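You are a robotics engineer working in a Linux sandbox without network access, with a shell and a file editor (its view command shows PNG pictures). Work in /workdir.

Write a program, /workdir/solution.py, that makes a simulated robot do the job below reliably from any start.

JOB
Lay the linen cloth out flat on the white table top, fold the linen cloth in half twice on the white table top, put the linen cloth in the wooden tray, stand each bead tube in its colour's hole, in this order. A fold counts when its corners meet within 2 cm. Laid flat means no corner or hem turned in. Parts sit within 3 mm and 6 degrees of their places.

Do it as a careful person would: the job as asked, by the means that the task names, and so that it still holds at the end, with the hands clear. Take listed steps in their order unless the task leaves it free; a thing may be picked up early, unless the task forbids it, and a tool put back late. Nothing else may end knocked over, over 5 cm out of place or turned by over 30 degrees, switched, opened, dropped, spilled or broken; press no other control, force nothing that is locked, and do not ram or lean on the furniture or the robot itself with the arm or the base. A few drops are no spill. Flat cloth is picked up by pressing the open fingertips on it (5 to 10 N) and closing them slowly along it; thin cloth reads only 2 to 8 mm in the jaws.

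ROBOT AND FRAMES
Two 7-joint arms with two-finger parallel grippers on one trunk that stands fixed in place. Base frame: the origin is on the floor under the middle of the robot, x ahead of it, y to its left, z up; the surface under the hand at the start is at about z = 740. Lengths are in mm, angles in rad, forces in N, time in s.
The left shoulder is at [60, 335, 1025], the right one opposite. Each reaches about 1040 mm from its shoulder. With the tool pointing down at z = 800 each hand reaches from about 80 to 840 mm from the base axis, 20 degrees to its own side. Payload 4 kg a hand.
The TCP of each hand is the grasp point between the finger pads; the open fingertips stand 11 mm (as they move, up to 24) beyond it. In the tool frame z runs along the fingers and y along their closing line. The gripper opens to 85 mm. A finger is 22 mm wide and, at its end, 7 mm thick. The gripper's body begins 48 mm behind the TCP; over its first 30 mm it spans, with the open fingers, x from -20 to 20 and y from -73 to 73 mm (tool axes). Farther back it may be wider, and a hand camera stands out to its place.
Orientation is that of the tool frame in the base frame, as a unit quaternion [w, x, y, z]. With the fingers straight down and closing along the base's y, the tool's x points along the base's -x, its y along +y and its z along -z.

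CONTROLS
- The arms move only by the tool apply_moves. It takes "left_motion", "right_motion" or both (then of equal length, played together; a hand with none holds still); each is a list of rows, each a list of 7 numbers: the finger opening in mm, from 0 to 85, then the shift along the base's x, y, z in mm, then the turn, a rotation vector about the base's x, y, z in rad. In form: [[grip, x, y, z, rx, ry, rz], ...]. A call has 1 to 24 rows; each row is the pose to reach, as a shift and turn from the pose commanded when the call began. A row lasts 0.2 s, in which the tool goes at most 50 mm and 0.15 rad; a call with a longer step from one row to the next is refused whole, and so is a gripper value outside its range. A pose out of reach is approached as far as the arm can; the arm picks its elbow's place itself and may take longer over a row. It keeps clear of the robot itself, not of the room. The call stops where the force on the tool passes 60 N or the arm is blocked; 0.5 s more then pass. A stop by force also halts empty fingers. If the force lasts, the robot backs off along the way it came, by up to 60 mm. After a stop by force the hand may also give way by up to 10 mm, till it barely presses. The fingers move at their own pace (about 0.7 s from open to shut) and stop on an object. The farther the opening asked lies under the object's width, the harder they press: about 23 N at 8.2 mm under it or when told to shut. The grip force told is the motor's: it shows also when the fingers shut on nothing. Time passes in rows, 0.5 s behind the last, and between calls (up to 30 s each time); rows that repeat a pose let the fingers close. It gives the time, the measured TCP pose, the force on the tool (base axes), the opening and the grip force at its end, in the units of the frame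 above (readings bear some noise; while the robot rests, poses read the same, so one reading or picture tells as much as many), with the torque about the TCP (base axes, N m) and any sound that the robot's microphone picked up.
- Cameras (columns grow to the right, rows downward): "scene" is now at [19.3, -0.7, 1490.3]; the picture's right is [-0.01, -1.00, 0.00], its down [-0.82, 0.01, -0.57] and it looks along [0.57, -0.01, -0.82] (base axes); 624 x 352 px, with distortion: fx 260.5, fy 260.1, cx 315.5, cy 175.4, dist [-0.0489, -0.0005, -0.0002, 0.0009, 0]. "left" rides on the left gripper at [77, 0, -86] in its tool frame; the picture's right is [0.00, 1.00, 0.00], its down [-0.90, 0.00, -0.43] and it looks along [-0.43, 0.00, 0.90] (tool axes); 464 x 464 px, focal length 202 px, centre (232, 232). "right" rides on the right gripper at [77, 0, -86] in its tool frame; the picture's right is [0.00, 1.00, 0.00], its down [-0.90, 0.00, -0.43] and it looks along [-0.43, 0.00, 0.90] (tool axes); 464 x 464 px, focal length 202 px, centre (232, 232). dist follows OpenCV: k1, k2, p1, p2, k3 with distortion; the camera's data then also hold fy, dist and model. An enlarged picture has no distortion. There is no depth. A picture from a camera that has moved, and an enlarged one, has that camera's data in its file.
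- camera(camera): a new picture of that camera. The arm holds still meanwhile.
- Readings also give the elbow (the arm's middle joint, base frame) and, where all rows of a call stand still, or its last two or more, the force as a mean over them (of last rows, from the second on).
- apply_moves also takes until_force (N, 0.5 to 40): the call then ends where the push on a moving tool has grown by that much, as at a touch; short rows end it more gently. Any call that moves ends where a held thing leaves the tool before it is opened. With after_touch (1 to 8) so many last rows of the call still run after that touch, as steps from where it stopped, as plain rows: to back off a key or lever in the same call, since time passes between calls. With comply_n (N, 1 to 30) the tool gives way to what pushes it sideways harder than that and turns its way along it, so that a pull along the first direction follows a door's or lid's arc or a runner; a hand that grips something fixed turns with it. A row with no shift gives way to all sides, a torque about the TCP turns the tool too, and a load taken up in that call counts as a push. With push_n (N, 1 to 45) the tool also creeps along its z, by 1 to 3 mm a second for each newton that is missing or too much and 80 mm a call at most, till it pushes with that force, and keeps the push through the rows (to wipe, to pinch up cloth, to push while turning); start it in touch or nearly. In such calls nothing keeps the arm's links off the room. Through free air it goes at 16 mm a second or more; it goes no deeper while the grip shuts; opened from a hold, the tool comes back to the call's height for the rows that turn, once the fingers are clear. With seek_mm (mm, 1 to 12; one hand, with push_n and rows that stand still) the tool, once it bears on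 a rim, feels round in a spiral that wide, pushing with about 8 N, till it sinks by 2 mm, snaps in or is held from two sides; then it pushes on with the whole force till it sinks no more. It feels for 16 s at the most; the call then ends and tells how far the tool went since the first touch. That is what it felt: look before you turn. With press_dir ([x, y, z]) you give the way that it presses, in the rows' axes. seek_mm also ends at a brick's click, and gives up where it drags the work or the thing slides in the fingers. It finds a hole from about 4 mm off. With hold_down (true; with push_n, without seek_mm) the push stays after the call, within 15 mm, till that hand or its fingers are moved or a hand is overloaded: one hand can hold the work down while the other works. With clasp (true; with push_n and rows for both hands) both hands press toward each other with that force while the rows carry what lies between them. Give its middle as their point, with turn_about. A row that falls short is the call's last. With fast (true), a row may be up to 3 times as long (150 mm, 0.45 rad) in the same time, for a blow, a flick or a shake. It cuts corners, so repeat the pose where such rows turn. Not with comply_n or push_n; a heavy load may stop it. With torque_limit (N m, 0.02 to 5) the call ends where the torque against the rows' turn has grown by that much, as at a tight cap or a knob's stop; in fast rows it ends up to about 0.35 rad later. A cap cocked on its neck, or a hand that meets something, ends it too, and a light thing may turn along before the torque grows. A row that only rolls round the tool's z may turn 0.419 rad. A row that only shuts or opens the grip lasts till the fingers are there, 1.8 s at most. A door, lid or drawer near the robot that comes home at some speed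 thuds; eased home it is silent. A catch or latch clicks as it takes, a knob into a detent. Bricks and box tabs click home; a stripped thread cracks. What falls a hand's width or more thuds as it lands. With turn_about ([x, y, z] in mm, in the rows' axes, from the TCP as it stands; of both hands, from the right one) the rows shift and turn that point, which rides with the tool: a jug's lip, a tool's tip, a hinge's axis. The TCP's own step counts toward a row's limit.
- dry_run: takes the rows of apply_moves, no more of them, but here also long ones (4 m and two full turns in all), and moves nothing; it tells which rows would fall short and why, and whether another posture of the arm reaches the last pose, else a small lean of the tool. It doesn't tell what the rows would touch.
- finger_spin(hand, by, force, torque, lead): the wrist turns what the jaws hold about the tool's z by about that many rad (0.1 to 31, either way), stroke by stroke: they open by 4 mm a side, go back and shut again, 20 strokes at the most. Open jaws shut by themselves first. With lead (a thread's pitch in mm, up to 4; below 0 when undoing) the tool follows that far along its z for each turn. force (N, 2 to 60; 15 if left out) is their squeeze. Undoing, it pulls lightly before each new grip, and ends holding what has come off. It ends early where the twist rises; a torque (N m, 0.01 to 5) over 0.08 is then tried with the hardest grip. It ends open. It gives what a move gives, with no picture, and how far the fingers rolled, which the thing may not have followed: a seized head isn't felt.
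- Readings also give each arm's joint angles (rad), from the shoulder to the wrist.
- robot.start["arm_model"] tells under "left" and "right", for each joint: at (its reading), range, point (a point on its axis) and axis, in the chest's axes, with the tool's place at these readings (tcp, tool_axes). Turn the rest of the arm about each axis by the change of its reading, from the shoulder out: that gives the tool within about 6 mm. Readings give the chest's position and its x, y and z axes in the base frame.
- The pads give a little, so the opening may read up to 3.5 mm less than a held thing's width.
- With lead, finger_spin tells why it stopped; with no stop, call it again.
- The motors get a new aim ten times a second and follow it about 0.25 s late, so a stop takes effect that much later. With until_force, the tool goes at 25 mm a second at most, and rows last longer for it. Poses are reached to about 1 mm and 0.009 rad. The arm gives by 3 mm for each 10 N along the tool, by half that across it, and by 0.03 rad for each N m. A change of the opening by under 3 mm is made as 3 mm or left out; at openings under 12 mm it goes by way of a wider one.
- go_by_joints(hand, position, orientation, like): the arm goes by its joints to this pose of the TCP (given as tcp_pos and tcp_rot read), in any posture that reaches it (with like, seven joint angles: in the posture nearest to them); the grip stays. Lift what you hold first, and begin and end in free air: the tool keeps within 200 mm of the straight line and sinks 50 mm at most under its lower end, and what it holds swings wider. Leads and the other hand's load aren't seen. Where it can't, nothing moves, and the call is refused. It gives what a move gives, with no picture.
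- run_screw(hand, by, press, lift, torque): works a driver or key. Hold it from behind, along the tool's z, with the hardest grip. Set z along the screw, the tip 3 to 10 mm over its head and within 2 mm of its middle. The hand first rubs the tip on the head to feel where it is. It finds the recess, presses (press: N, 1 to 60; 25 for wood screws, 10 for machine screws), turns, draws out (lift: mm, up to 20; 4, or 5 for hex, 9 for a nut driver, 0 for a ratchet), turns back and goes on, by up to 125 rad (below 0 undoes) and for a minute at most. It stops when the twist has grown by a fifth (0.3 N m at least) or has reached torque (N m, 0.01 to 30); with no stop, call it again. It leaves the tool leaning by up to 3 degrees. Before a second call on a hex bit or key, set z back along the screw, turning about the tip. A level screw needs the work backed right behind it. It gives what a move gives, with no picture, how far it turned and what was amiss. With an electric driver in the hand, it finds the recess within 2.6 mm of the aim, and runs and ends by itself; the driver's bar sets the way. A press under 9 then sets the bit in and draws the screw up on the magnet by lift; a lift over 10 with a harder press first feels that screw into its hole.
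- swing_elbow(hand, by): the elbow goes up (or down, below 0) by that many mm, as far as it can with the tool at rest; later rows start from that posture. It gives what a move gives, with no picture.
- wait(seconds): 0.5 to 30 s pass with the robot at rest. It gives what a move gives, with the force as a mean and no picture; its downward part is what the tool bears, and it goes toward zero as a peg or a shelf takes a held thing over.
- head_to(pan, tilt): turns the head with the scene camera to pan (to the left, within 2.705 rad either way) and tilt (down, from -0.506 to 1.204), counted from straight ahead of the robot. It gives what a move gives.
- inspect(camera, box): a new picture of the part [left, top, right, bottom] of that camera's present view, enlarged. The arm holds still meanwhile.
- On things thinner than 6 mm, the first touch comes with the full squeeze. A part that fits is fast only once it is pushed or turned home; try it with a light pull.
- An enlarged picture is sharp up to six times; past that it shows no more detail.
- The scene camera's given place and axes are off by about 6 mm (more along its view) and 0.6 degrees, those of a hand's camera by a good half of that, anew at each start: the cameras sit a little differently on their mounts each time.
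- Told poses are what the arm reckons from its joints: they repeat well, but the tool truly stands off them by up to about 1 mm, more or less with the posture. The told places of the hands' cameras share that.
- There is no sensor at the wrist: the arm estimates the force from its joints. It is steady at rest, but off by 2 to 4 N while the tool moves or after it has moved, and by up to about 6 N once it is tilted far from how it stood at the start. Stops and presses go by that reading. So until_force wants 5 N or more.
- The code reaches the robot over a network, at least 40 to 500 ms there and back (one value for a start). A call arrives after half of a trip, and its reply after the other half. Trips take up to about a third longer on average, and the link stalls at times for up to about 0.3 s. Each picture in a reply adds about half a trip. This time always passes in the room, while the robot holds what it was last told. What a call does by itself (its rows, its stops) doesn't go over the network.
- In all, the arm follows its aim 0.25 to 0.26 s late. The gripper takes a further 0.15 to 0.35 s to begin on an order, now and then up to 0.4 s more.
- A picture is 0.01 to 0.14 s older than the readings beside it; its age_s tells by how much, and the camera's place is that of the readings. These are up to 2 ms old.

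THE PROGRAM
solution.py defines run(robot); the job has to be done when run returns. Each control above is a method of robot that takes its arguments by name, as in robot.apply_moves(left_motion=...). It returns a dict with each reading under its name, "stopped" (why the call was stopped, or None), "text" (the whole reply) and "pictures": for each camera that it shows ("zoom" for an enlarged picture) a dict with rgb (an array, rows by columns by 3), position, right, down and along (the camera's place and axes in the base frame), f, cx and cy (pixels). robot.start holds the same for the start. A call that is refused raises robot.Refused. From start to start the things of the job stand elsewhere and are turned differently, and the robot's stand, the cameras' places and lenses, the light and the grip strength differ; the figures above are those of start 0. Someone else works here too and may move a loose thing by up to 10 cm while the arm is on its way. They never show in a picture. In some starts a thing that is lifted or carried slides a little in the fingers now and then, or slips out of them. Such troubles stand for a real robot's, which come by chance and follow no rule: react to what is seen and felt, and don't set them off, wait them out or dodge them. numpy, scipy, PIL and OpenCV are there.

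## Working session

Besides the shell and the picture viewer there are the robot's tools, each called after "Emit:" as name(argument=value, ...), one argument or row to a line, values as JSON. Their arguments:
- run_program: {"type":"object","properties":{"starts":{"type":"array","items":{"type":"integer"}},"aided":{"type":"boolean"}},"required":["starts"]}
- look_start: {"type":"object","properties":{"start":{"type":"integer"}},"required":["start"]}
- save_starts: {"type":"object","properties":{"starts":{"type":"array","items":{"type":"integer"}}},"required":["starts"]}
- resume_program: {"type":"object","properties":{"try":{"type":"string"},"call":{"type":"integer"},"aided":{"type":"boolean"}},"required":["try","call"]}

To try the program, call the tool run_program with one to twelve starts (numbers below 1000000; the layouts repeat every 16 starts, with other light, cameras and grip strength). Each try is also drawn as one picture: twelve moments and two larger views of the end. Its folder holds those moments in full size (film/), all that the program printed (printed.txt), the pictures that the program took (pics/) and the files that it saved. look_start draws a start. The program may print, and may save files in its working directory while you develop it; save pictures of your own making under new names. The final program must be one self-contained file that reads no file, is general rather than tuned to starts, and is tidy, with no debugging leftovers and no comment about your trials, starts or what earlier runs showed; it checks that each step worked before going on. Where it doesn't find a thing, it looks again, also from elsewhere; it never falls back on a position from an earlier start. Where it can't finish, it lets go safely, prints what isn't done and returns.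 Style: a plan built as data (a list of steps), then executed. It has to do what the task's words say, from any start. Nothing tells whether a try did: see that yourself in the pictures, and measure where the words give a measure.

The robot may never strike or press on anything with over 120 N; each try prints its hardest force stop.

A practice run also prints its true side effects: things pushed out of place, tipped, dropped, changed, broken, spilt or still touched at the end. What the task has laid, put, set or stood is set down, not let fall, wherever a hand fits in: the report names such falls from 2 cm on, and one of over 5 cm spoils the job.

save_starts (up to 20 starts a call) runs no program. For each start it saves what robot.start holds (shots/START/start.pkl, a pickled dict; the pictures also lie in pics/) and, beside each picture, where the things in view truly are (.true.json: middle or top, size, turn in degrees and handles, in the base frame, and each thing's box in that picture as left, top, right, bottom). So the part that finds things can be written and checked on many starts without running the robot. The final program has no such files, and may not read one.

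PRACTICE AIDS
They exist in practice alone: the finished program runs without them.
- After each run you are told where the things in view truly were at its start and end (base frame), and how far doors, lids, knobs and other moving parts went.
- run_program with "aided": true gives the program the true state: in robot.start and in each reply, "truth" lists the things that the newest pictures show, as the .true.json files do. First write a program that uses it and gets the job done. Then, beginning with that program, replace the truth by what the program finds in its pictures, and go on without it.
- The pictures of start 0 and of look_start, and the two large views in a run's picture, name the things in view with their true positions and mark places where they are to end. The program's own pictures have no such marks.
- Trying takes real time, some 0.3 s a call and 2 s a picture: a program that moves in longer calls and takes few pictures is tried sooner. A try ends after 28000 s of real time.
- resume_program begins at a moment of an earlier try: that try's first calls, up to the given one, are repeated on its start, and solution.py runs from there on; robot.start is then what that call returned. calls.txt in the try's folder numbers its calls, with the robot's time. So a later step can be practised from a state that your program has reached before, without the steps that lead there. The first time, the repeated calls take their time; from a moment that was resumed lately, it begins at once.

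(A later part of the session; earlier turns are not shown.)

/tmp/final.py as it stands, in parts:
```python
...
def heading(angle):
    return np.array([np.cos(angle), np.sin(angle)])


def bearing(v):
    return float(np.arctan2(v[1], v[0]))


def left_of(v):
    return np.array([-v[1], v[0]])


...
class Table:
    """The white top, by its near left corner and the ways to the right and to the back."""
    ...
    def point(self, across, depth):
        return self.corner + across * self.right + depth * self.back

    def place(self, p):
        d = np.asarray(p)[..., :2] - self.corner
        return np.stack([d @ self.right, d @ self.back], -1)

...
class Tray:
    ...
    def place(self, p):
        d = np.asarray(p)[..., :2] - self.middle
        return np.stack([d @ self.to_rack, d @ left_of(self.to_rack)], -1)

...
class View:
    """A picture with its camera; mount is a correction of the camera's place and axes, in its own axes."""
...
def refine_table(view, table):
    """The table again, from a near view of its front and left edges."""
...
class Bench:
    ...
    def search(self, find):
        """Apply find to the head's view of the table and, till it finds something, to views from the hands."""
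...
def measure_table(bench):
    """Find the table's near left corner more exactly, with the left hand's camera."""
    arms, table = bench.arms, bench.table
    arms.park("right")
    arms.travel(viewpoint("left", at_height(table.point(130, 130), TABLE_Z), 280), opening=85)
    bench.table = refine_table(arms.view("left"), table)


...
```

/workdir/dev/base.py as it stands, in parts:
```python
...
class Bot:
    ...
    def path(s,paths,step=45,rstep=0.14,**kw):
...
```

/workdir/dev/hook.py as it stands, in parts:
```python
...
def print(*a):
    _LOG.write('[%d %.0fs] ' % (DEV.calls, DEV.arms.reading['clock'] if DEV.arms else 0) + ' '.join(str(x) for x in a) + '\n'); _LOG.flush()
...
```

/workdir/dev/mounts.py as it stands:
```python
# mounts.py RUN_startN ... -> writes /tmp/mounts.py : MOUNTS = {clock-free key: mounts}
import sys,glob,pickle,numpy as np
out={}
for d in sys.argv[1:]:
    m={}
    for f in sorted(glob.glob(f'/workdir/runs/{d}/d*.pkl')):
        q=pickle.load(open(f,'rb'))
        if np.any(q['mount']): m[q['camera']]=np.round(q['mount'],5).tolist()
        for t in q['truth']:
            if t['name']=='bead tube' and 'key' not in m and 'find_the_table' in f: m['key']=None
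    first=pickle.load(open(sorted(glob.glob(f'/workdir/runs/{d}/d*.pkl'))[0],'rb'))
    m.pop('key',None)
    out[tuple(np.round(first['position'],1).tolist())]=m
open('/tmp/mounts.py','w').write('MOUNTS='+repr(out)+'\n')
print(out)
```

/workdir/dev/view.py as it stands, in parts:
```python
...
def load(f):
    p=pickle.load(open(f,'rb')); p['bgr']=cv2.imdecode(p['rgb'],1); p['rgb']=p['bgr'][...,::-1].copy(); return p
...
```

```bash
cd /workdir; cat src/e_outline.py; cat dev/mk.sh dev/final.sh dev/b2.sh; ls dev; nproc
```

```text
# ---------------------------------------------------------------- finding the cloth

OPEN_SHARE = .74        # of its full area, from which on the cloth counts as mostly open


@dataclass
class Corner:
    """A convex corner of the cloth's outline."""
    index: int          # of its point on the outline
    point: np.ndarray
    inward: np.ndarray
    angle: float        # between its edges, in degrees
    blunt: float        # how far beyond it its edges would meet
    chance: float       # that it is one of the cloth's own four corners and not a fold


class Cloth:
    """The cloth as it lies: its outline, anticlockwise with a point every mm, and the outline's corners."""

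    def __init__(self, outline, view):
        self.outline, self.view = outline, view
        self.area = polygon_area(outline)
        self.share = self.area / CLOTH_SIDE ** 2
        self.middle = (outline.mean(0) + np.array(cv2.minAreaRect(outline.astype(np.float32))[0])) / 2
        before, after = outline - np.roll(outline, 10, 0), np.roll(outline, -10, 0) - outline
        bend = np.arctan2(cross(before, after), (before * after).sum(1))
        sharpest = (bend > .45) & (bend >= maximum_filter1d(bend, 25, mode="wrap"))
        self.corners = [self.corner_at(index) for index in np.flatnonzero(sharpest)]

    def depth_of(self, p):
        """How far a point lies inside the outline; below zero outside."""
        return cv2.pointPolygonTest(self.outline.astype(np.float32), (float(p[0]), float(p[1])), True)

    def stretch(self, start, end):
        """The points of the outline from one index on to another."""
        return self.outline[(start + np.arange((end - start) % len(self.outline) + 1)) % len(self.outline)]

    def sheen(self, edge):
        """How much paler the cloth is along this piece of its outline than farther in, as where it is rolled over."""
        inside = edge[:, None] + np.array([[1.5], [3], [8]]) * left_of(unit(edge[-1] - edge[0]))
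        red, green, _ = np.median(self.view.sample(at_height(inside, TABLE_Z + 1)), 0).T
        paleness = green / np.maximum(red, .01)
        return float(np.clip(paleness[:2].max() - paleness[2], -.1, .2))

    def corner_at(self, index):
        point, lines, legs = self.outline[index], [], []
        edges = [self.outline[(index + way * np.arange(300)) % len(self.outline)] for way in (-1, 1)]
        for edge in edges:
            leg = next((k for k in range(12, 296, 3) if np.abs(sag(edge[4:4 + k])).max() > 1.5 + .02 * k), 296)
            lines.append(fit_line(edge[4:4 + min(leg - 2, 36)]))
            legs.append(leg + 2)
        angle, blunt = angle_between(lines[0][1], lines[1][1]), min(norm(meeting(*lines) - point), 40)
        inward = unit(lines[0][1] + lines[1][1] + .05 * left_of(lines[1][1]))
        if angle < 55:
            inward = unit(edges[0][55] + edges[1][55] - 2 * point)
        square = np.exp(-((angle - 88) / 17) ** 2 - (max(blunt - 3, 0) / 4) ** 2) * min(min(legs) / 45, 1)
        at_tip, near_tip = (angle_between(edges[0][k] - point, edges[1][k] - point) for k in (3, 6))
        rolled = max(self.sheen(edges[0][25:2:-1]), self.sheen(edges[1][3:26]))
        odds = 1.65 + 1.9 * square + norm(point - self.middle) / 45 - abs(near_tip - 90) / 26 - at_tip / 36 - 9 * rolled
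        return Corner(index, point, inward, angle, blunt, float(expit(odds)))

    def hem_chance(self, first, second):
        """The chance that the outline from one corner on to another is one hem."""
        edge, length = self.stretch(first.index, second.index), norm(second.point - first.point)
        if cross(edge, np.roll(edge, -1, 0)).sum() > self.area:
            return 0.
        straight = np.exp(-((length - CLOTH_SIDE + 6) / 10) ** 2 - (np.abs(sag(edge)).max() / 15) ** 2)
        right_run = np.exp(-((len(edge) - CLOTH_SIDE) / 20) ** 2)
        too_long = np.clip((length - CLOTH_SIDE - 4) / 15, 0, 3)
        return float(expit(.3 + 1.2 * np.log(first.chance * second.chance) + 2.2 * straight + 1.15 * right_run - 2.9 * too_long))

    def four_corners(self):
        """The four points of the outline that span the largest quadrilateral, anticlockwise, as indices."""
        count = len(self.outline)
        box = cv2.boxPoints(cv2.minAreaRect(self.outline.astype(np.float32)))
        picks = sorted(int(np.linalg.norm(self.outline - p, axis=1).argmin()) for p in box)
        for k in list(range(4)) * 2:
            a, b = picks[k - 1], picks[(k + 1) % 4]
            picks[k] = (a + int(np.argmin(sag(self.stretch(a, b))))) % count
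        return picks

    def sides(self):
        """The outline in four pieces, each from one of its four corners to the next."""
        picks = self.four_corners()
        return [self.stretch(picks[k], picks[(k + 1) % 4]) for k in range(4)]

    def is_open(self, least_side):
        """Whether all four of its own corners seem to lie out, however wavy it is between them."""
        return self.share > OPEN_SHARE and all(least_side < len(side) < CLOTH_SIDE + 40 for side in self.sides()) \
            and all(corner.chance > .1 and corner.angle < 120 for corner in map(self.corner_at, self.four_corners()))

    def frame(self, way):
        """The corners that bound it, facing this way: near left, near right, far right, far left."""
        sides = self.sides()
        if min(map(len, sides)) < 30:
            raise Spoiled("the cloth does not show four sides")
        lines = [fit_line(side[len(side) // 12:-len(side) // 12]) for side in sides]
        near, corners = int(np.argmax([left_of(direction) @ way for _, direction in lines])), []
        for k in range(near, near + 4):
            before, after = lines[(k - 1) % 4], lines[k % 4]
            rough, normals = meeting(before, after), np.array([-left_of(before[1]), -left_of(after[1])])
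            offsets = self.outline - rough
            distances = np.linalg.norm(offsets, axis=1)
            corners.append(rough + (offsets[distances < distances.min() + 20] @ normals.T).max(0) @ normals)
        return np.array(corners)

    def flaw(self, leeway=1.):
        """What keeps it from lying flat, or None."""
        picks = self.four_corners()
        points = self.outline[picks]
        sides = np.linalg.norm(points - np.roll(points, 1, 0), axis=1)
        diagonals = np.linalg.norm(points[:2] - points[2:], axis=1)
        if self.share < 1 - .065 * leeway or sides.min() < CLOTH_SIDE - 17 * leeway or np.ptp(diagonals) > 14 * leeway:
            return "it is not spread out"
        if max(np.abs(sag(side)).max() for side in self.sides()) > 13 * leeway:
            return "a hem is turned in"
        if any(corner.blunt > 5 or corner.chance < .35 or not 70 < corner.angle < 108 for corner in map(self.corner_at, picks)):
            return "a corner is turned in"
        return None


def sag(points):
    """How far each point lies to the left of the chord from the first to the last."""
    return cross(unit(points[-1] - points[0]), points - points[0])


def find_cloth(view, middle, half, table=None, z=TABLE_Z + 1):
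    """The largest patch of the cloth's colour round the middle, as it shows against the table top."""
    step = 1. if half > 150 else .5
    image, places = view.from_above(middle, half, z, step)
    mask = closed(cloth_mask(image), 3)
    if table is not None:
        mask &= table.holds(places, -NEIGHBOUR_GAP)
    contours = cv2.findContours(mask, cv2.RETR_EXTERNAL, cv2.CHAIN_APPROX_NONE)[0]
    if not contours or max(map(cv2.contourArea, contours)) * step ** 2 < 1500:
        return None
    columns, rows = max(contours, key=cv2.contourArea)[:, 0].T
    points = gaussian_filter1d(places[rows, columns], 1 / step, axis=0, mode="wrap")
    if cross(points, np.roll(points, -1, 0)).sum() < 0:
        points = points[::-1]
    points = np.vstack([points, points[:1]])
    run = np.concatenate([[0], np.cumsum(np.linalg.norm(np.diff(points, axis=0), axis=1))])
    return Cloth(np.stack([np.interp(np.arange(0, run[-1]), run, column) for column in points.T], 1), view)


cd /workdir; cat src/[a-z]_*.py dev/hook.py /tmp/mounts.py /tmp/exp.py > solution.py && python3 -m py_compile solution.py
cd /workdir; cat src/[a-z]_*.py | grep -v '#D$' | python3 -c "import sys; sys.stdout.write(sys.stdin.read().rstrip()+'\n')" > ${1:-solution.py} && python3 -m py_compile ${1:-solution.py}
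sh /workdir/dev/brief.sh $1 'STATE|ACT|TROUBLE|DONE|Error|stroke|Could|CAP' 60 | sed -E 's/ l[01]\.[0-9]+//g; s/ lean[0-9.]*//g; s/stroke [^|]*\|/s/g; s/ L[0-9]*\|/|/g; s/ l\|/|/g; s/ lea?\|/|/g'
b2.sh
base.py
brief.sh
collect.py
common.py
final.sh
flaps.py
hook.py
ik.py
kin.py
last.sh
layouts.py
load.py
mk.sh
mont.py
mot.py
mounts.py
plan_test.py
snaps.py
states.py
traymove.py
view.py
vis.py
2
```

```bash
cd /workdir; cat dev/hook.py; cat /tmp/mounts.py; cat dev/view.py dev/snaps.py; cat /tmp/t22.py; ls runs/068_start53 | head -20
```

```text
# ======== development hooks
import pickle, sys, traceback
np.set_printoptions(precision=1, suppress=True, linewidth=200, legacy='1.25')
_LOG = open('log.txt', 'w'); _say = print
class Cap(BaseException): pass
class DEV: cap = 1000; n = 0; calls = 0; truth = {}; arms = None; raw = []
def print(*a):
    _LOG.write('[%d %.0fs] ' % (DEV.calls, DEV.arms.reading['clock'] if DEV.arms else 0) + ' '.join(str(x) for x in a) + '\n'); _LOG.flush()
def _note(o):
    if 'truth' in o:
        DEV.raw = o['truth']
        for t in o['truth']: DEV.truth[t['name'] + ('' if 'centre' in t else ' top')] = t
_call = Arms.call
def _dev_call(self, control, **kw):
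    if DEV.arms is None: _note(self.robot.start)
    DEV.arms = self; DEV.calls += 1
    if self.reading['clock'] > DEV.cap: print('CAP'); raise Cap()
    o = _call(self, control, **kw); _note(o)
    if o.get('stopped') and 'until_force' not in kw: print('STOPPED', o['stopped'])
    if control == 'apply_moves' and 'short' in o['text']: print('SHORT', [l for l in o['text'].split('\n') if 'short' in l])
    if control in ('camera', 'inspect'):
        p = o['pictures']['zoom' if control == 'inspect' else kw['camera']]; q = dict(p); DEV.n += 1
        q['rgb'] = cv2.imencode('.png', p['rgb'][..., ::-1])[1]; q['truth'] = DEV.raw; q['camera'] = kw['camera']; q['mount'] = self.mounts[kw['camera']]
        q['read'] = {k: v for k, v in self.reading.items() if k not in ('pictures', 'truth', 'text', 'arm_model')}
        f = sys._getframe(1)
        while f.f_code.co_name in ('view', 'close_view', 'search', '<lambda>', 'find', '<listcomp>'): f = f.f_back
        pickle.dump(q, open('d%03d_%s.pkl' % (DEV.calls, f.f_code.co_name), 'wb'))
    return o
Arms.call = _dev_call
def true_corners(): return np.array(DEV.truth['linen cloth']['own_corners'])
def attempt(f, *a):
    try: return f(*a)
    except Trouble as e: print('TROUBLE', f.__name__, a[1:], e)
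    except Exception: print(traceback.format_exc())
def report(bench, cloth, holds=None, what=None):
    C = true_corners(); T = bench.table
    if not holds:
        print('STATE', 'area', round(cloth.area / CLOTH_SIDE ** 2, 2), 'open', DEV.truth['linen cloth']['lies_open'], (cloth.flaw() or 'FLAT') if cloth.area > .8 * CLOTH_SIDE ** 2 else '', np.round(np.c_[T.place(C), C[:, 2] - 740]).astype(int).tolist())
    else:
        print('  ACT', {None: 'kite', 1: 'away', -1: 'toward'}[what], *['%s c%d@%d a%d l%.2f lean%.1f' % (h.pose.hand[0], np.linalg.norm(C[:, :2] - h.corner.point, axis=1).argmin(), np.linalg.norm(C[:, :2] - h.corner.point, axis=1).min(), h.corner.angle, h.corner.chance, norm(h.pose.lean)) for h in holds], 'L%d' % norm(holds[0].corner.point - holds[-1].corner.point))
def look_away(b): b.arms.robot.head_to(pan=-2.6, tilt=-.4)
def variant():
    k=int(open('/tmp/count').read()); open('/tmp/count','w').write(str(k+1)); return k
def rel(b):
    C=true_corners(); return np.round(np.c_[b.table.place(C),C[:,2]-740]).astype(int).tolist()
def dists():
    C=true_corners(); return {'%d%d'%(i,j):int(round(norm(C[i]-C[j]))) for i in range(4) for j in range(i) if norm(C[i]-C[j])<90}
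def tent(b,poses,seen):
    m=(poses[0].tip+poses[1].tip)[:2]/2; a=unit(poses[1].tip-poses[0].tip)[:2]; C=true_corners()[:,:2]-m
    print('  tent',[b.arms.gap(h) for h in HANDS],'seen',seen.tolist(),'true',C@left_of(a),C@a)
def quick(robot):
    b=Bench(robot); b.arms.view('scene'); t=DEV.truth['white table top top']; y=np.radians(t['yaw']); back=heading(y+np.pi/2)
    b.table=Table(np.array(t['top'][:2])+340*left_of(back)-312.5*back,back)
    top=np.array(DEV.truth['wooden tray top']['top'][:2]); c=DEV.truth['wooden tray']; mid=np.array(c['centre'][:2])
    u=max((heading(np.radians(c['yaw'])+k*np.pi/2) for k in range(4)),key=lambda u:u@(mid-top)); b.tray=Tray((top+mid-25*u)/2,u); b.to_fold=back
    k=min(MOUNTS,key=lambda k:norm(np.array(k)-b.arms.head['position'])); print('mount key',norm(np.array(k)-b.arms.head['position'])); b.arms.mounts.update({c:np.array(m) for c,m in MOUNTS[k].items()})
    return b
def peek(b,p,hand='left',yaw=None,lean=.9,r=45):
    yaw=outward(hand,p) if yaw is None else yaw
    pose=Pose(hand,at_height(p,750),yaw,lean*heading(yaw)); pose=replace(pose,tip=pose.tip-pose.axes@[40,0,110])
    b.arms.travel(pose,opening=85,height=820); b.arms.close_view(hand,around(p,750,r))
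def snap(b,p=None,r=190):
    b.arms.head=b.arms.head or b.arms.robot.camera(camera='scene')['pictures']['scene']
    b.arms.close_view('scene',around(b.table.point(145,130) if p is None else p,780,r))
    if max(abs(true_corners()[:,2]-740))<500: print('  ',[b.arms.gap(h) for h in HANDS],rel(b))
def verdict(b,tag):
    c=look_at_cloth(b,true_corners()[:,:2].mean(0)*.5+.5*np.array(DEV.truth['linen cloth']['centre'][:2]),150); C=true_corners()
    print('RESULT',tag,'MAX',round(max(norm(x-y) for x in C for y in C)),rel(b),'top',DEV.truth['linen cloth']['top_z']-740,'open',DEV.truth['linen cloth']['lies_open']); return c
_run=run
def run(robot):
    try: (globals().get('exp') or _run)(robot)
    except Cap: pass
    except Exception: print(traceback.format_exc())
MOUNTS={(23.0, -8.7, 1495.7): {'right': [2.46152, -0.29415, 4.89173, -0.0008, 0.00758, 0.00197], 'scene': [-1.35052, 2.63711, -1.43446, -0.00545, -0.0046, -0.00581], 'left': [-2.84147, 2.27509, -9.24361, 0.00668, -0.00024, 0.00012]}, (17.0, 7.6, 1488.2): {'right': [1.94066, 2.56955, 0.4423, 0.00087, -0.00044, -0.00045], 'scene': [1.47715, 0.31337, 0.34993, -0.00196, 0.00453, 0.00359], 'left': [1.85873, 2.02591, -1.73288, 0.00247, 0.00213, 0.00071]}, (18.8, 7.3, 1490.3): {'right': [-1.17837, -2.34021, 9.13319, 0.00331, -0.00254, -0.00102], 'scene': [1.35577, 3.47236, -1.51343, -0.00801, 0.00414, 0.0051], 'left': [-0.6416, -0.61897, 0.65429, 0.00463, 0.00051, 0.00021]}, (20.2, -5.7, 1491.7): {'right': [0.32197, 0.65736, -3.68514, 0.00438, 0.00558, 0.00191], 'scene': [1.23179, -2.13783, 2.0802, 0.0038, 0.00448, 0.00165], 'left': [1.02195, -1.31011, 8.26172, -0.00826, -0.0017, -0.001]}, (23.1, 5.1, 1495.5): {'right': [4.31395, 3.13323, -1.10769, 0.00136, 0.00071, 0.00015], 'scene': [2.62166, 1.56636, -3.00069, -0.00487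, 0.00933, 0.00508], 'left': [-2.266, -1.61869, 1.13872, -0.0033, -0.00414, -0.00138]}, (17.6, -19.2, 1491.3): {'right': [-0.82529, -0.55097, -3.33571, -0.00335, -0.00072, -0.00021], 'scene': [0.34271, 0.55241, 0.85441, -0.00199, 0.00172, 0.00117], 'left': [2.12656, -1.00104, 4.00195, 0.00181, -0.00598, -0.00308]}, (23.7, 5.7, 1496.3): {'right': [-0.181, -1.6832, 4.82687, -0.00969, -0.00067, -0.00032], 'scene': [1.41165, -2.91425, -0.33432, 0.01036, 0.00286, -0.00274], 'left': [0.48607, -0.09692, -0.48395, -0.00491, -0.00722, -0.00206]}}
import pickle,glob,cv2,numpy as np,sys,os
sys.path.insert(0,'/workdir/dev')
from base import project
from mont import mont
def load(f):
    p=pickle.load(open(f,'rb')); p['bgr']=cv2.imdecode(p['rgb'],1); p['rgb']=p['bgr'][...,::-1].copy(); return p
def corners(p):
    c=[t for t in (p.get('truth') or []) if t['name']=='linen cloth']
    return np.array(c[0]['own_corners']) if c else None
def marked(f,lab=None):
    p=load(f); im=p['bgr'].copy(); C=corners(p)
    if C is not None:
        for i,u in enumerate(project(p,C)):
            if np.abs(u).max()<5000:
                cv2.circle(im,(int(u[0]),int(u[1])),7,(0,255,0),1); cv2.putText(im,str(i),(int(u[0])+7,int(u[1])),0,.5,(0,200,0),1)
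    cv2.putText(im,lab or (f.split('/')[-2][-7:]+' '+os.path.basename(f)[1:-4]),(3,16),0,.6,(255,80,0),2)
    return im
if __name__=='__main__':
    a=sys.argv[1:]; W,H=map(int,a[1].split('x'))
    mont([marked(f) for f in a[2:]],int(a[0]),os.environ.get('O','/tmp/a.png'),W,H)
import sys,glob; sys.path.insert(0,'/workdir/dev'); from flaps import *
from mont import mont
d=glob.glob(f'/workdir/runs/{sys.argv[1]}_start*')[0] if '_' not in sys.argv[1] else '/workdir/runs/'+sys.argv[1]
ims=[]; pat=sys.argv[2].split(',')
for f in sorted(glob.glob(d+'/d*.pkl')):
    if any(x in f for x in pat):
        p=load(f); im=p['rgb'][...,::-1].copy(); v=View(p,p['camera'],p['mount']); k=im.shape[1]/400
        try:
            for x in v.pixel(corners(p)): cv2.circle(im,tuple(int(a) for a in x),int(3*k),(0,200,0),-1)
        except Exception: pass
        cv2.putText(im,f.split('/')[-1][:4],(2,int(20*k)),0,.6*k,(255,0,0),2); ims.append(im)
n=int(sys.argv[3]) if len(sys.argv)>3 else 5; z=int(sys.argv[4]) if len(sys.argv)>4 else 300
mont(ims,n,"/tmp/a.png",z,int(z*.62))
import sys; sys.path.insert(0,'/tmp')
from t20 import *
D=[]
for run in sys.argv[1:]:
  for d in sorted(glob.glob(f'/workdir/runs/{run}_start*')):
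    s=int(d.split('start')[-1]); b=bench_for(s%16)
    fs={int(f.split('/')[-1][1:].split('_')[0]):f for f in glob.glob(d+'/d*look_at_cloth.pkl')}
    seq=[]
    for l in open(d+'/log.txt'):
        m=re.match(r'\[(\d+) (\d+)s\]\s+(.*)',l)
        if not m: continue
        n,t,x=int(m[1]),int(m[2]),m[3]
        if x.startswith('STATE') and n in fs:
            p=load(fs[n]); C=corners(p); v=View(p,p['camera'],p['mount']); c=find_cloth(v,C[:,:2].mean(0),300)
            if c is None: continue
            cs=[c.corner_at(i) for i in c.four_corners()]; P=np.array([k.point for k in cs])
            j=[np.linalg.norm(P-k[:2],axis=1).argmin() for k in C]
            seq.append(dict(kind='S',n=n,t=t,f=fs[n],share=c.share,C=np.c_[b.table.place(C),C[:,2]-740],d=[norm(P[j[i]]-C[i,:2]) for i in range(4)],ch=[cs[k].chance for k in j],an=[cs[k].angle for k in j],bl=[cs[k].blunt for k in j],
                 sides=[len(x) for x in c.sides()],flat=not c.flaw(),open=c.is_open(248),depth=[c.depth_of(k) for k in C]))
        elif x.startswith(('ACT','stroke','TROUBLE','Could','STEP','tent')): seq.append(dict(kind='A',t=t,x=x))
    D.append((run,s,seq))
pickle.dump(D,open('/tmp/seq.pkl','wb'))
calls.txt
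d003_find_the_table.pkl
d004_look_over.pkl
d006_sight_rings.pkl
d008_sight_rings.pkl
d010_sight_rings.pkl
d012_calibrate_head_camera.pkl
d014_look_over.pkl
d015_sight_rings.pkl
d016_look_over.pkl
d018_sight_rings.pkl
d020_sight_rings.pkl
d022_sight_rings.pkl
d024_measure_table.pkl
d026_look_over.pkl
d028_look_at_cloth.pkl
d033_take_corners.pkl
d034_take_corners.pkl
d045_look_over.pkl
d047_look_at_cloth.pkl
```

```bash
cd /workdir; for s in 53 58 59 50; do echo == $s; grep -n -A40 "STEP fold the cloth in half again" runs/068_start$s/log.txt | cut -c1-220 | head -60; done
```

```text
== 53
57:[177 471s] STEP fold the cloth in half again
58-[177 471s]   frame [280.7 138.5 279.9 138. ] fill 0.98 split 0 {'21': 7, '30': 1}
59-[177 471s]   end [[29.0, 179.0], [34.0, 41.0], [314.0, 48.0], [309.0, 186.0]] [[310, 47, 6], [34, 42, 1], [33, 43, 8], [309, 46, 7]]
60-[177 471s]   slide 1.54 [171.6 113.3] [165.  108.2]
61-[185 498s] STATE area 0.46 open 0.48  [[235, 244, 6], [231, -13, -26], [230, -23, -19], [236, 243, 7]]
62-[185 498s]   frame [261.1 137.9 261.7 137.5] fill 0.98 split 0 {'21': 13, '30': 1}
63-[185 498s]   end [[96.0, -32.0], [233.0, -31.0], [236.0, 250.0], [98.0, 248.0]] [[235, 244, 6], [231, -13, -26], [230, -23, -19], [236, 243, 7]]
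64-[192 520s]    [2.0, 2.0] [[237, 231, 6], [213, -16, -1], [224, -32, 12], [239, 231, 7]]
65-[195 529s]    [2.5, 2.5] [[237, 231, 6], [205, 223, 17], [218, 230, 33], [238, 230, 7]]
66-[202 547s] STATE area 0.26 open 0.26  [[237, 231, 6], [207, 234, 15], [223, 245, 3], [238, 230, 7]]
67-[202 547s]   frame [150.  137.2 145.3 140.9] fill 0.97 split 21 {'10': 32, '20': 21, '21': 23, '30': 1, '31': 32, '32': 22}
68-[202 547s] STEP put the cloth in the tray
69-[202 547s]   frame [150.  137.2 145.3 140.9] fill 0.97 split 21 {'10': 32, '20': 21, '21': 23, '30': 1, '31': 32, '32': 22}
70-[202 547s]   end [[240.0, 108.0], [240.0, 249.0], [90.0, 239.0], [95.0, 102.0]] [[237, 231, 6], [207, 234, 15], [223, 245, 3], [238, 230, 7]]
71-[202 547s]   slide -1.59 [166.1 174.5] [165.   41.8]
72-[211 578s] STATE area 0.25 open 0.25  [[219, -21, -22], [225, -3, 14], [238, -16, 4], [219, -21, -21]]
73-[211 578s]   frame [134.2 139.3 143.  141.5] fill 0.98 split 0 {'10': 40, '20': 32, '21': 21, '30': 1, '31': 40, '32': 32}
74-[211 578s]   end [[98.0, -30.0], [240.0, -31.0], [232.0, 119.0], [93.0, 115.0]] [[219, -21, -22], [225, -3, 14], [238, -16, 4], [219, -21, -21]]
75-[217 597s]    [5.5, 2.5] [[213, -25, -10], [223, -2, 8], [234, -18, 17], [214, -31, -7]]
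76-[220 606s]   aloft {'21': 19, '31': 32, '32': 33} [0.4 0.1]
77-[221 610s] STOPPED stopped in row 11 (right hand): the arm was blocked (forearm on something outside); the commanded pose is now the measured one
78-[221 610s] Could not put the cloth in the tray: a move was stopped: stopped in row 11 (right hand): the arm was blocked (forearm on something outside); the commanded pose is now the measured one.
79-[226 626s] STEP put the cloth in the tray
80-[229 633s] STATE area 0.19 open 0.19  [[184, 315, 38], [134, 324, 30], [146, 342, 31], [153, 333, 13]]
81-[229 633s]   frame [139.  104.9 150.1  95.8] fill 0.98 split 0 {'10': 51, '20': 46, '21': 21, '30': 43, '31': 27, '32': 21}
82-[229 633s] Could not put the cloth in the tray: the fold is not trim.
83-[230 639s] STEP lay the cloth flat
84-[233 645s] STATE area 0.19 open 0.19  [[184, 315, 38], [134, 324, 30], [146, 342, 31], [153, 333, 13]]
85-[234 645s]   choice 0.07 0.06 best [0.06, 0.06, 0.11]
86-[234 645s]   ACT away l c0@119 a96 l0.32 lean0.2 r c1@26 a94 l0.25 lean0.7 L141
87-[240 662s] pinched [('left', 4.8), ('right', 2.8)]
88-[241 664s] SHORT ['right hand out of reach, approached as far as the arm can: row 2 (row 2: joint 4 at its end (1 is at the shoulder); short by 7.0 mm and 0.035 rad)']
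89-[242 666s] TROUBLE the left hand fell short of its aim
90-[250 689s] STATE area 0.16 open 0.16  [[247, 242, 34], [174, 317, 24], [207, 301, 4], [222, 292, 7]]
91-[250 689s]   ACT kite l c0@24 a102 l0.19 lean0.1 L0
92-[255 705s] pinched [('left', 2.8)]
93-[264 732s] STATE area 0.24 open 0.25  [[157, 395, 32], [189, 191, 15], [193, 210, 0], [118, 326, 13]]
94-[265 732s]   choice 0.28 0.29 best [0.22, 0.29, 0.31]
95-[265 732s]   ACT away l c1@9 a82 l0.80 lean0.1 r c0@20 a98 l0.39 lean0.6 L218
96-[271 747s] pinched [('left', 4.0), ('right', 2.8)]
97-[273 754s] span 159 [3.5, 2.8]
== 58
34:[119 304s] STEP fold the cloth in half again
35-[119 304s]   frame [278.8 137.9 284.  136.9] fill 0.98 split 0 {'10': 9, '32': 2}
36-[119 304s]   end [[10.0, 185.0], [11.0, 48.0], [290.0, 45.0], [294.0, 183.0]] [[11, 50, 1], [12, 50, 10], [287, 46, 1], [286, 48, 1]]
37-[119 304s]   slide 1.58 [151.  115.5] [165.  108.7]
38-[127 328s] STATE area 0.46 open 0.48  [[231, -8, -26], [232, -20, -18], [234, 247, 1], [233, 246, 1]]
39-[127 328s]   frame [263.7 137.3 253.2 139.3] fill 0.97 split 0 {'10': 14, '32': 1}
40-[127 328s]   end [[97.0, -33.0], [236.0, -29.0], [235.0, 249.0], [98.0, 251.0]] [[231, -8, -26], [232, -20, -18], [234, 247, 1], [233, 246, 1]]
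41-[134 350s]    [2.0, 1.6] [[231, -12, -26], [225, -27, 14], [231, 241, 1], [230, 241, 1]]
42-[137 359s]    [2.0, 1.6] [[195, 211, 49], [212, 226, 33], [232, 237, 4], [231, 237, 1]]
43-[144 377s] STATE area 0.26 open 0.27  [[219, 233, 18], [216, 247, 4], [233, 237, 1], [231, 237, 1]]
44-[144 377s]   frame [149.  139.1 138.9 143.4] fill 0.96 split 15 {'10': 20, '20': 22, '21': 20, '30': 21, '31': 18, '32': 2}
45-[144 377s] STEP put the cloth in the tray
46-[144 377s]   frame [149.  139.1 138.9 143.4] fill 0.96 split 15 {'10': 20, '20': 22, '21': 20, '30': 21, '31': 18, '32': 2}
47-[144 377s]   end [[230.0, 103.0], [235.0, 246.0], [86.0, 245.0], [91.0, 106.0]] [[219, 233, 18], [216, 247, 4], [233, 237, 1], [231, 237, 1]]
48-[144 377s]   slide -1.57 [160.4 175. ] [165.  40.]
49-[152 404s] STATE area 0.24 open 0.26  [[225, -21, 7], [238, -14, -3], [229, -21, -19], [228, -12, -25]]
50-[152 404s]   frame [140.5 139.2 137.1 142.9] fill 0.95 split 0 {'10': 18, '20': 26, '21': 20, '30': 33, '31': 24, '32': 11}
51-[152 404s]   end [[95.0, -28.0], [238.0, -31.0], [233.0, 118.0], [94.0, 111.0]] [[225, -21, 7], [238, -14, -3], [229, -21, -19], [228, -12, -25]]
52-[158 423s]    [8.1, 2.9] [[227, -20, 12], [234, -15, 20], [225, -32, 7], [214, -13, -4]]
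53-[161 431s]   aloft {'10': 12, '20': 11, '21': 23, '30': 22, '31': 32, '32': 23} [0.5 0.4]
54-[163 436s]    [2.3, 2.9] [[470, 290, 34], [479, 293, 41], [466, 281, 29], [460, 300, 17]]
55-[169 453s] STATE area 0.24 open 0.23  [[480, 286, 22], [491, 290, 22], [480, 279, 10], [471, 297, 6]]
56-[169 453s]   in tray -3.549782356614074 0.962794376173368 [-14.5   3.2] {'10': 12, '20': 14, '21': 20, '30': 21, '31': 27, '32': 21} 779.0
57-[169 453s] STEP stand the orange tube in its hole
58-[173 464s] cap orange (array([ 0.4, -0.7]), 12.09)
59-[178 472s] ring [ 1.7 -0.3]
60-[180 476s] down [ 0.6 -0.  -0.3]
61-[183 479s] cap orange (array([0.1, 0. ]), 12.05)
62-[183 479s] STEP stand the green tube in its hole
63-[187 488s] cap green (array([ 1. , -3.2]), 11.88)
64-[192 498s] ring [0.7 0.3]
65-[194 502s] down [ 0.1 -0.1  0. ]
66-[197 504s] cap green (array([0.7, 0.6]), 12.02)
67-[197 504s] STEP stand the blue tube in its hole
68-[201 514s] cap blue (array([ 3. , -2.9]), 11.95)
69-[206 524s] ring [0.3 0.2]
70-[208 528s] down [ 0.2 -0.3  0.5]
71-[211 531s] cap blue (array([0.2, 0.8]), 12.09)
72-[211 531s] STEP stand the pink tube in its hole
73-[215 541s] cap pink (array([-0.4,  0. ]), 12.09)
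74-[220 550s] ring [0.  0.6]
== 59
39:[136 349s] STEP fold the cloth in half again
40-[136 349s]   frame [284.6 138.3 275.8 136. ] fill 0.97 split 0 {'10': 11, '32': 9}
41-[136 349s]   end [[33.0, 183.0], [23.0, 48.0], [308.0, 42.0], [309.0, 180.0]] [[24, 53, 6], [35, 51, 6], [307, 49, 1], [302, 42, 2]]
42-[136 349s]   slide 1.61 [168.2 113.4] [165.  108.2]
43-[144 374s] STATE area 0.46 open 0.49  [[230, -25, -18], [231, -19, -13], [225, 250, 1], [231, 245, 2]]
44-[144 374s]   frame [269.6 138.7 257.4 136.9] fill 0.96 split 0 {'10': 8, '32': 8}
45-[144 374s]   end [[99.0, -27.0], [235.0, -33.0], [231.0, 251.0], [92.0, 249.0]] [[230, -25, -18], [231, -19, -13], [225, 250, 1], [231, 245, 2]]
46-[151 394s]    [2.0, 2.0] [[221, -31, 15], [221, -24, 15], [221, 234, 1], [227, 229, 2]]
47-[154 403s]    [2.0, 2.0] [[207, 226, 31], [206, 224, 30], [225, 230, 1], [231, 225, 4]]
48-[161 421s] STATE area 0.24 open 0.25  [[212, 237, 7], [213, 234, 9], [224, 230, 1], [230, 225, 3]]
49-[161 421s]   frame [149.9 127.1 141.6 137.6] fill 0.95 split 0 {'10': 4, '20': 15, '21': 14, '30': 22, '31': 20, '32': 8}
50-[161 421s] STEP put the cloth in the tray
51-[161 421s]   frame [149.9 127.1 141.6 137.6] fill 0.95 split 0 {'10': 4, '20': 15, '21': 14, '30': 22, '31': 20, '32': 8}
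52-[161 421s]   end [[227.0, 101.0], [232.0, 238.0], [82.0, 238.0], [86.0, 111.0]] [[212, 237, 7], [213, 234, 9], [224, 230, 1], [230, 225, 3]]
53-[161 421s]   slide -1.57 [156.7 171.8] [165.   40.8]
54-[169 447s] STATE area 0.23 open 0.23  [[229, -14, 0], [228, -15, 0], [222, -16, -20], [218, -25, -18]]
55-[169 447s]   frame [137.2 129.5 139.3 136.6] fill 0.96 split 0 {'10': 1, '20': 21, '21': 21, '30': 24, '31': 23, '32': 10}
56-[169 447s]   end [[96.0, -34.0], [233.0, -33.0], [226.0, 117.0], [97.0, 108.0]] [[229, -14, 0], [228, -15, 0], [222, -16, -20], [218, -25, -18]]
57-[175 465s]    [3.3, 4.0] [[221, -17, 18], [219, -26, 14], [209, -27, 1], [208, -33, 0]]
58-[178 473s]   aloft {'10': 12, '20': 25, '21': 16, '30': 29, '31': 19, '32': 6} [0.1 0.6]
59-[180 478s]    [3.3, 3.6] [[519, 351, 38], [519, 341, 34], [509, 337, 21], [509, 331, 20]]
60-[186 496s] STATE area 0.24 open 0.23  [[526, 352, 17], [521, 344, 11], [520, 344, 6], [517, 334, 6]]
61-[186 496s]   in tray 8.000199443554123 0.9655786824239636 [0.3 7.7] {'10': 11, '20': 15, '21': 5, '30': 23, '31': 12, '32': 10} 778.0
62-[186 496s] STEP stand the orange tube in its hole
63-[190 506s] cap orange (array([ 2.1, -0.2]), 12.03)
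64-[195 515s] ring [1.1 0.5]
65-[197 518s] down [ 0.3 -0.2 -0.6]
66-[200 521s] cap orange (array([-0.2,  0.7]), 12.1)
67-[200 521s] STEP stand the green tube in its hole
68-[204 530s] cap green (array([2.3, 0.3]), 11.93)
69-[209 539s] ring None
70-[212 541s] ring None
71-[215 544s] ring None
72-[216 544s] Could not stand the green tube in its hole: the green hole was not seen.
73-[220 554s] STEP stand the green tube in its hole
74-[236 587s] cap green (array([7.8, 8.5]), 12.57)
75-[241 595s] ring None
76-[244 598s] ring None
77-[247 600s] ring None
78-[248 600s] Could not stand the green tube in its hole: the green hole was not seen.
79-[252 610s] STEP stand the green tube in its hole
== 50
82:[267 645s] STEP fold the cloth in half again
83-[267 645s]   frame [275.8 138.7 283.1 138.7] fill 0.98 split 0 {'21': 9, '30': 6}
84-[267 645s]   end [[22.0, 181.0], [25.0, 43.0], [301.0, 41.0], [305.0, 180.0]] [[298, 46, 1], [25, 50, 1], [28, 46, 9], [298, 43, 6]]
85-[267 645s]   slide 1.58 [163.2 111.3] [165.  107.8]
86-[277 672s] STATE area 0.46 open 0.48  [[228, 243, 1], [223, -8, -28], [229, -21, -15], [233, 245, 5]]
87-[277 672s]   frame [259.8 137.2 258.3 138.2] fill 0.97 split 0 {'21': 19, '30': 7}
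88-[277 672s]   end [[91.0, -36.0], [230.0, -30.0], [232.0, 246.0], [95.0, 247.0]] [[228, 243, 1], [223, -8, -28], [229, -21, -15], [233, 245, 5]]
89-[284 692s]    [1.5, 1.5] [[229, 232, 1], [231, -1, -32], [222, -27, 14], [233, 233, 5]]
90-[287 700s]    [1.5, 1.5] [[229, 222, 1], [96, 100, 34], [214, 222, 32], [233, 224, 6]]
91-[294 716s] STATE area 0.27 open 0.28  [[229, 222, 1], [85, 91, 7], [222, 230, 4], [233, 224, 4]]
92-[294 716s]   frame [137.7 158.1 140.7 144.9] fill 0.97 split 0 {'20': 10, '30': 5, '32': 12}
93-[294 716s] Could not fold the cloth in half again: the fold is not trim.
94-[295 720s] STEP lay the cloth flat
95-[299 725s] STATE area 0.27 open 0.28  [[229, 222, 1], [85, 91, 7], [222, 230, 4], [233, 224, 4]]
96-[300 725s]   choice 0.28 0.33 best [0.31, 0.33, 0.36]
97-[300 725s]   ACT away l c1@1 a93 l0.49 lean0.0 r c2@124 a96 l0.87 lean0.8 L153
98-[307 742s] pinched [('left', 2.4), ('right', 3.3)]
99-[309 748s] span 138 [2.1, 3.3]
100-[318 771s] STATE area 0.27 open 0.28  [[234, 231, 1], [58, 326, 3], [266, 236, 1], [243, 221, 1]]
101-[319 771s]   choice 0.34 0.33 best [0.06, 0.06, 0.33]
102-[319 771s]   ACT away l c1@1 a103 l0.57 lean0.4 r c2@1 a110 l0.38 lean0.5 L223
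103-[325 785s] pinched [('left', 2.1), ('right', 3.3)]
104-[327 792s] span 192 [2.1, 2.7]
105-[336 815s] STATE area 0.26 open 0.27  [[225, 313, 3], [20, 312, 1], [271, 316, 10], [281, 287, 1]]
106-[337 815s]   choice 0.17 0.39 best [0.2, 0.39, 0.4]
107-[337 815s]   ACT away l c1@2 a84 l0.33 lean0.5 r c2@2 a98 l0.76 lean0.6 L251
108-[343 829s] pinched [('left', 2.1), ('right', 3.3)]
109-[345 835s] span 185 [2.1, 2.7]
110-[353 858s] STATE area 0.25 open 0.26  [[251, 273, 1], [37, 311, 1], [269, 316, 11], [275, 299, 1]]
111-[353 858s]   ACT kite l c0@85 a88 l0.65 lean0.0 L0
112-[358 875s] pinched [('left', 2.4)]
113-[369 904s] STATE area 0.28 open 0.29  [[119, 203, 1], [188, 182, 1], [162, 363, 0], [156, 344, 2]]
114-[370 904s]   choice 0.42 0.49 best [0.06, 0.24, 0.49]
115-[370 904s]   ACT away l c0@1 a98 l0.52 lean0.2 r c2@75 a48 l0.60 lean0.9 L236
116-[376 921s] pinched [('left', 2.4), ('right', 2.4)]
117-[378 928s] span 178 [2.4, 2.4]
118-[387 950s] STATE area 0.29 open 0.3  [[71, 333, 1], [8, 287, 1], [183, 259, 4], [223, 281, 2]]
119-[388 950s]   choice 0.07 0.14 best [0.02, 0.11, 0.14]
120-[388 950s]   ACT away l c1@2 a100 l0.38 lean0.5 r c3@38 a116 l0.27 lean0.6 L247
121-[394 964s] pinched [('left', 2.1), ('right', 3.3)]
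122-[396 969s] span 209 [2.1, 3.3]
```

```bash
cd /workdir; cat > /tmp/t25.py <<'E'
import glob,re,ast,numpy as np
for d in sorted(glob.glob('/workdir/runs/0[56]*_start*')):
    try: L=open(d+'/log.txt').read().split('\n')
    except: continue
    step=''
    for i,l in enumerate(L):
        if 'STEP' in l: step=l.split('STEP')[1]
        m=re.search(r'end (\[\[.*?\]\]) (\[\[.*\]\])',l)
        if m and i+1<len(L):
            m2=re.match(r'\[\d+ \d+s\]\s+(\[[\d., ]+\]) (\[\[.*\]\])',L[i+1])
            if not m2: continue
            P=np.array(ast.literal_eval(m[1])); C=np.array(ast.literal_eval(m[2])); D=np.array(ast.literal_eval(m2[2]))
            near=np.where(C[:,1]<60)[0]
            if len(near)!=2: continue
            fr=next((x for x in L[i+2:i+6] if 'frame' in x),'')
            dd=re.search(r'\{.*\}',fr); mx=max(ast.literal_eval(dd[0]).values(),default=0) if dd else -1
            near=near[np.argsort(C[near,2])]
            print(d[14:].replace('_start',' '),'P',P[1].astype(int),near,'pre',C[near].tolist(),'post',D[near].tolist(),m2[1],mx)
E
python3 /tmp/t25.py; python3 - <<'E'
import json,glob
f=glob.glob('/workdir/shots/*/pics/*scene*.true.json')[0]
for t in json.load(open(f)):
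    print({k:v for k,v in t.items() if k not in('box',)}) if 'table' in t['name'] or 'cloth' in t['name'] else print(t['name'])
E
```

```text
063 19 P [231 -31] [0 3] pre [[228, -28, -7], [228, -24, -6]] post [[228, -30, -6], [228, -24, -6]] [70.0, 70.8] -1
064 19 P [227 -32] [0 3] pre [[225, -30, -7], [224, -24, -6]] post [[225, -30, -6], [224, -24, -6]] [70.4, 70.8] -1
066 19 P [233 -32] [0 3] pre [[231, -28, -8], [230, -24, -7]] post [[226, -28, 22], [223, -24, 18]] [2.0, 2.0] 37
067 19 P [235 -32] [0 3] pre [[233, -30, -9], [232, -24, -8]] post [[228, -32, 20], [225, -26, 16]] [2.0, 2.0] 10
068 49 P [233 -31] [0 1] pre [[228, -8, -27], [227, -9, -21]] post [[214, -6, 6], [225, -25, 18]] [2.0, 2.8] 28
068 50 P [230 -30] [1 2] pre [[223, -8, -28], [229, -21, -15]] post [[231, -1, -32], [222, -27, 14]] [1.5, 1.5] 12
068 52 P [234 -30] [0 1] pre [[223, -8, -27], [233, -17, -14]] post [[225, 0, 0], [227, -24, 17]] [2.0, 1.5] -1
068 52 P [245 -28] [0 1] pre [[218, -5, -27], [242, -21, 2]] post [[223, -7, -29], [236, -21, 16]] [2.0, 1.5] -1
068 52 P [246 -30] [0 1] pre [[217, -2, -31], [244, -21, 1]] post [[213, 0, -37], [235, -21, 15]] [2.0, 1.5] -1
068 52 P [246 -31] [0 1] pre [[207, 1, -37], [245, -20, -7]] post [[209, 1, -39], [238, -20, 15]] [2.0, 1.5] -1
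068 52 P [251 -28] [0 1] pre [[208, 1, -30], [247, -19, 4]] post [[205, -1, -31], [243, -17, 16]] [2.0, 1.2] -1
068 52 P [248 -28] [0 1] pre [[198, 0, -29], [246, -21, -1]] post [[193, 2, -33], [240, -21, 14]] [2.0, 1.5] -1
068 52 P [248 -30] [0 1] pre [[200, 0, -24], [246, -20, -3]] post [[196, 0, -30], [237, -19, 16]] [2.0, 1.5] -1
068 53 P [233 -31] [1 2] pre [[231, -13, -26], [230, -23, -19]] post [[213, -16, -1], [224, -32, 12]] [2.0, 2.0] 32
068 54 P [233 -30] [2 3] pre [[230, -21, -22], [233, -26, -3]] post [[222, -26, 12], [229, -22, 22]] [3.4, 1.9] 10
068 58 P [236 -29] [0 1] pre [[231, -8, -26], [232, -20, -18]] post [[231, -12, -26], [225, -27, 14]] [2.0, 1.6] 22
068 59 P [235 -33] [0 1] pre [[230, -25, -18], [231, -19, -13]] post [[221, -31, 15], [221, -24, 15]] [2.0, 2.0] 22
068 62 P [229 -32] [2 3] pre [[227, -14, -26], [229, -27, -10]] post [[220, -22, 18], [226, -23, 25]] [2.0, 2.0] 11Traceback (most recent call last):
  File "<stdin>", line 4, in <module>
TypeError: string indices must be integers, not 'str'
```

```bash
cd /workdir; grep -n "end \[\[" runs/068_start{49,52,58,62}/log.txt | cut -c1-150 | head -20; cat dev/mounts.py; head -12 dev/flaps.py; cat > /tmp/t26.py <<'E'
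import sys,glob; sys.path.insert(0,'/workdir/dev'); from flaps import *
for d in sorted(glob.glob('/workdir/runs/068_start*')):
    f=glob.glob(d+'/d*measure_table.pkl')[-1]; p=load(f); t=[t for t in p['truth'] if t['name']=='white table top' and 'top' in t][0]
    y=np.radians(t['yaw']); back=heading(y+np.pi/2); T=Table(np.array(t['top'][:2])+340*left_of(back)-312.5*back,back)
    E=refine_table(View(p,p['camera'],p['mount']),T)
    print(d[-2:],T.place(E.point(100,0)).round(1),T.place(E.point(220,0)).round(1),T.corner.round(),round(np.degrees(bearing(back))))
print(t)
E
python3 /tmp/t26.py
```

```text
runs/068_start49/log.txt:77:[265 602s]   end [[22.0, 180.0], [24.0, 40.0], [302.0, 43.0], [300.0, 181.0]] [[25, 46, 1], [30, 44, 2], [301, 43, 6], [30
runs/068_start49/log.txt:81:[273 625s]   end [[94.0, -28.0], [233.0, -31.0], [237.0, 248.0], [99.0, 250.0]] [[228, -8, -27], [227, -9, -21], [237, 244
runs/068_start49/log.txt:88:[290 668s]   end [[239.0, 117.0], [240.0, 245.0], [93.0, 244.0], [99.0, 113.0]] [[219, 226, 18], [230, 240, 21], [230, 244
runs/068_start49/log.txt:92:[298 693s]   end [[101.0, -28.0], [235.0, -31.0], [228.0, 118.0], [98.0, 111.0]] [[223, -15, 20], [224, -25, 9], [227, -19
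runs/068_start52/log.txt:59:[200 530s]   end [[13.0, 181.0], [14.0, 43.0], [291.0, 44.0], [296.0, 181.0]] [[14, 54, 1], [21, 43, 5], [289, 46, 6], [29
runs/068_start52/log.txt:63:[208 556s]   end [[98.0, -30.0], [234.0, -30.0], [232.0, 246.0], [95.0, 252.0]] [[223, -8, -27], [233, -17, -14], [230, 24
runs/068_start52/log.txt:71:[226 610s]   end [[93.0, -30.0], [232.0, -41.0], [232.0, 235.0], [94.0, 247.0]] [[203, -4, -37], [229, -24, -15], [229, 23
runs/068_start52/log.txt:75:[233 631s]   end [[100.0, -32.0], [245.0, -28.0], [222.0, 247.0], [84.0, 245.0]] [[218, -5, -27], [242, -21, 2], [219, 244
runs/068_start52/log.txt:83:[251 682s]   end [[99.0, -40.0], [244.0, -39.0], [219.0, 236.0], [82.0, 235.0]] [[214, -3, -39], [241, -21, -13], [217, 23
runs/068_start52/log.txt:87:[259 706s]   end [[100.0, -33.0], [246.0, -30.0], [222.0, 245.0], [85.0, 243.0]] [[217, -2, -31], [244, -21, 1], [220, 243
runs/068_start52/log.txt:95:[277 756s]   end [[97.0, -47.0], [246.0, -42.0], [216.0, 232.0], [79.0, 228.0]] [[203, 8, -44], [243, -21, -17], [214, 229
runs/068_start52/log.txt:99:[285 777s]   end [[96.0, -33.0], [246.0, -31.0], [224.0, 244.0], [88.0, 243.0]] [[207, 1, -37], [245, -20, -7], [222, 241,
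runs/068_start52/log.txt:107:[303 828s]   end [[89.0, -46.0], [244.0, -43.0], [218.0, 232.0], [82.0, 229.0]] [[202, 0, -28], [241, -26, -8], [216, 229
runs/068_start52/log.txt:111:[311 851s]   end [[97.0, -33.0], [251.0, -28.0], [225.0, 246.0], [89.0, 243.0]] [[208, 1, -30], [247, -19, 4], [222, 243,
runs/068_start52/log.txt:119:[329 901s]   end [[91.0, -39.0], [244.0, -40.0], [225.0, 235.0], [90.0, 237.0]] [[191, -3, -26], [240, -22, -6], [222, 23
runs/068_start52/log.txt:123:[336 922s]   end [[94.0, -32.0], [248.0, -28.0], [226.0, 247.0], [91.0, 244.0]] [[198, 0, -29], [246, -21, -1], [222, 246
runs/068_start52/log.txt:131:[354 974s]   end [[91.0, -38.0], [241.0, -39.0], [225.0, 237.0], [90.0, 238.0]] [[186, -3, -27], [239, -23, -8], [223, 23
runs/068_start52/log.txt:135:[362 995s]   end [[93.0, -32.0], [248.0, -30.0], [228.0, 245.0], [93.0, 244.0]] [[200, 0, -24], [246, -20, -3], [226, 245
runs/068_start58/log.txt:36:[119 304s]   end [[10.0, 185.0], [11.0, 48.0], [290.0, 45.0], [294.0, 183.0]] [[11, 50, 1], [12, 50, 10], [287, 46, 1], [2
runs/068_start58/log.txt:40:[127 328s]   end [[97.0, -33.0], [236.0, -29.0], [235.0, 249.0], [98.0, 251.0]] [[231, -8, -26], [232, -20, -18], [234, 24
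# mounts.py RUN_startN ... -> writes /tmp/mounts.py : MOUNTS = {clock-free key: mounts}
import sys,glob,pickle,numpy as np
out={}
for d in sys.argv[1:]:
    m={}
    for f in sorted(glob.glob(f'/workdir/runs/{d}/d*.pkl')):
        q=pickle.load(open(f,'rb'))
        if np.any(q['mount']): m[q['camera']]=np.round(q['mount'],5).tolist()
        for t in q['truth']:
            if t['name']=='bead tube' and 'key' not in m and 'find_the_table' in f: m['key']=None
    first=pickle.load(open(sorted(glob.glob(f'/workdir/runs/{d}/d*.pkl'))[0],'rb'))
    m.pop('key',None)
    out[tuple(np.round(first['position'],1).tolist())]=m
open('/tmp/mounts.py','w').write('MOUNTS='+repr(out)+'\n')
print(out)
# flaps.py RUN : per look, how far each true corner is from the nearest convex corner of the outline
import sys,glob,re,pickle,cv2,numpy as np,os
src=''.join(open(f).read() for f in sorted(glob.glob('/workdir/src/[a-e]_*.py'))); exec(src)
sys.path.insert(0,'/workdir/dev'); from view import load,corners
def cloth_of(f):
    p=load(f); C=corners(p); v=View(p,'left',p['mount']); m=np.array([t for t in p['truth'] if t['name']=='linen cloth'][0]['centre'][:2])
    return find_cloth(v,m,290),C
if __name__=='__main__':
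  for d in sorted(glob.glob(f'/workdir/runs/{sys.argv[1]}_start*'),key=lambda d:int(d.split('start')[-1])):
    out=[]
    for l in open(d+'/log.txt'):
        if 'STEP fold' in l and len(sys.argv)<3: break
48 [95.8 -3.5] [215.8  -4.1] [723. 426.] -45
49 [95.5 -4.3] [215.5  -4.3] [360. 363.] 0
50 [94.8 -5.4] [214.8  -5.7] [723. 497.] -45
52 [95.2 -4.8] [215.2  -5.2] [360. 363.] 0
53 [98.  -3.4] [218.   -2.4] [723. 426.] -45
54 [94.5 -2.8] [214.5  -3.5] [410. 363.] 0
58 [95.9 -3.9] [215.9  -4. ] [360. 363.] 0
59 [95.9 -5.7] [215.9  -5.7] [360. 313.] 0
60 [95.3 -4.5] [215.3  -5. ] [360. 263.] 0
61 [96.3 -3.8] [216.3  -3.4] [723. 497.] -45
62 [96.4 -4.6] [216.4  -4. ] [360. 263.] 0
63 [94.8 -5. ] [214.8  -4.8] [410. 413.] 0
{'name': 'white table top', 'top': [722.0, 73.0, 740.0], 'size': [680.0, 625.0], 'yaw': -90.0}
```

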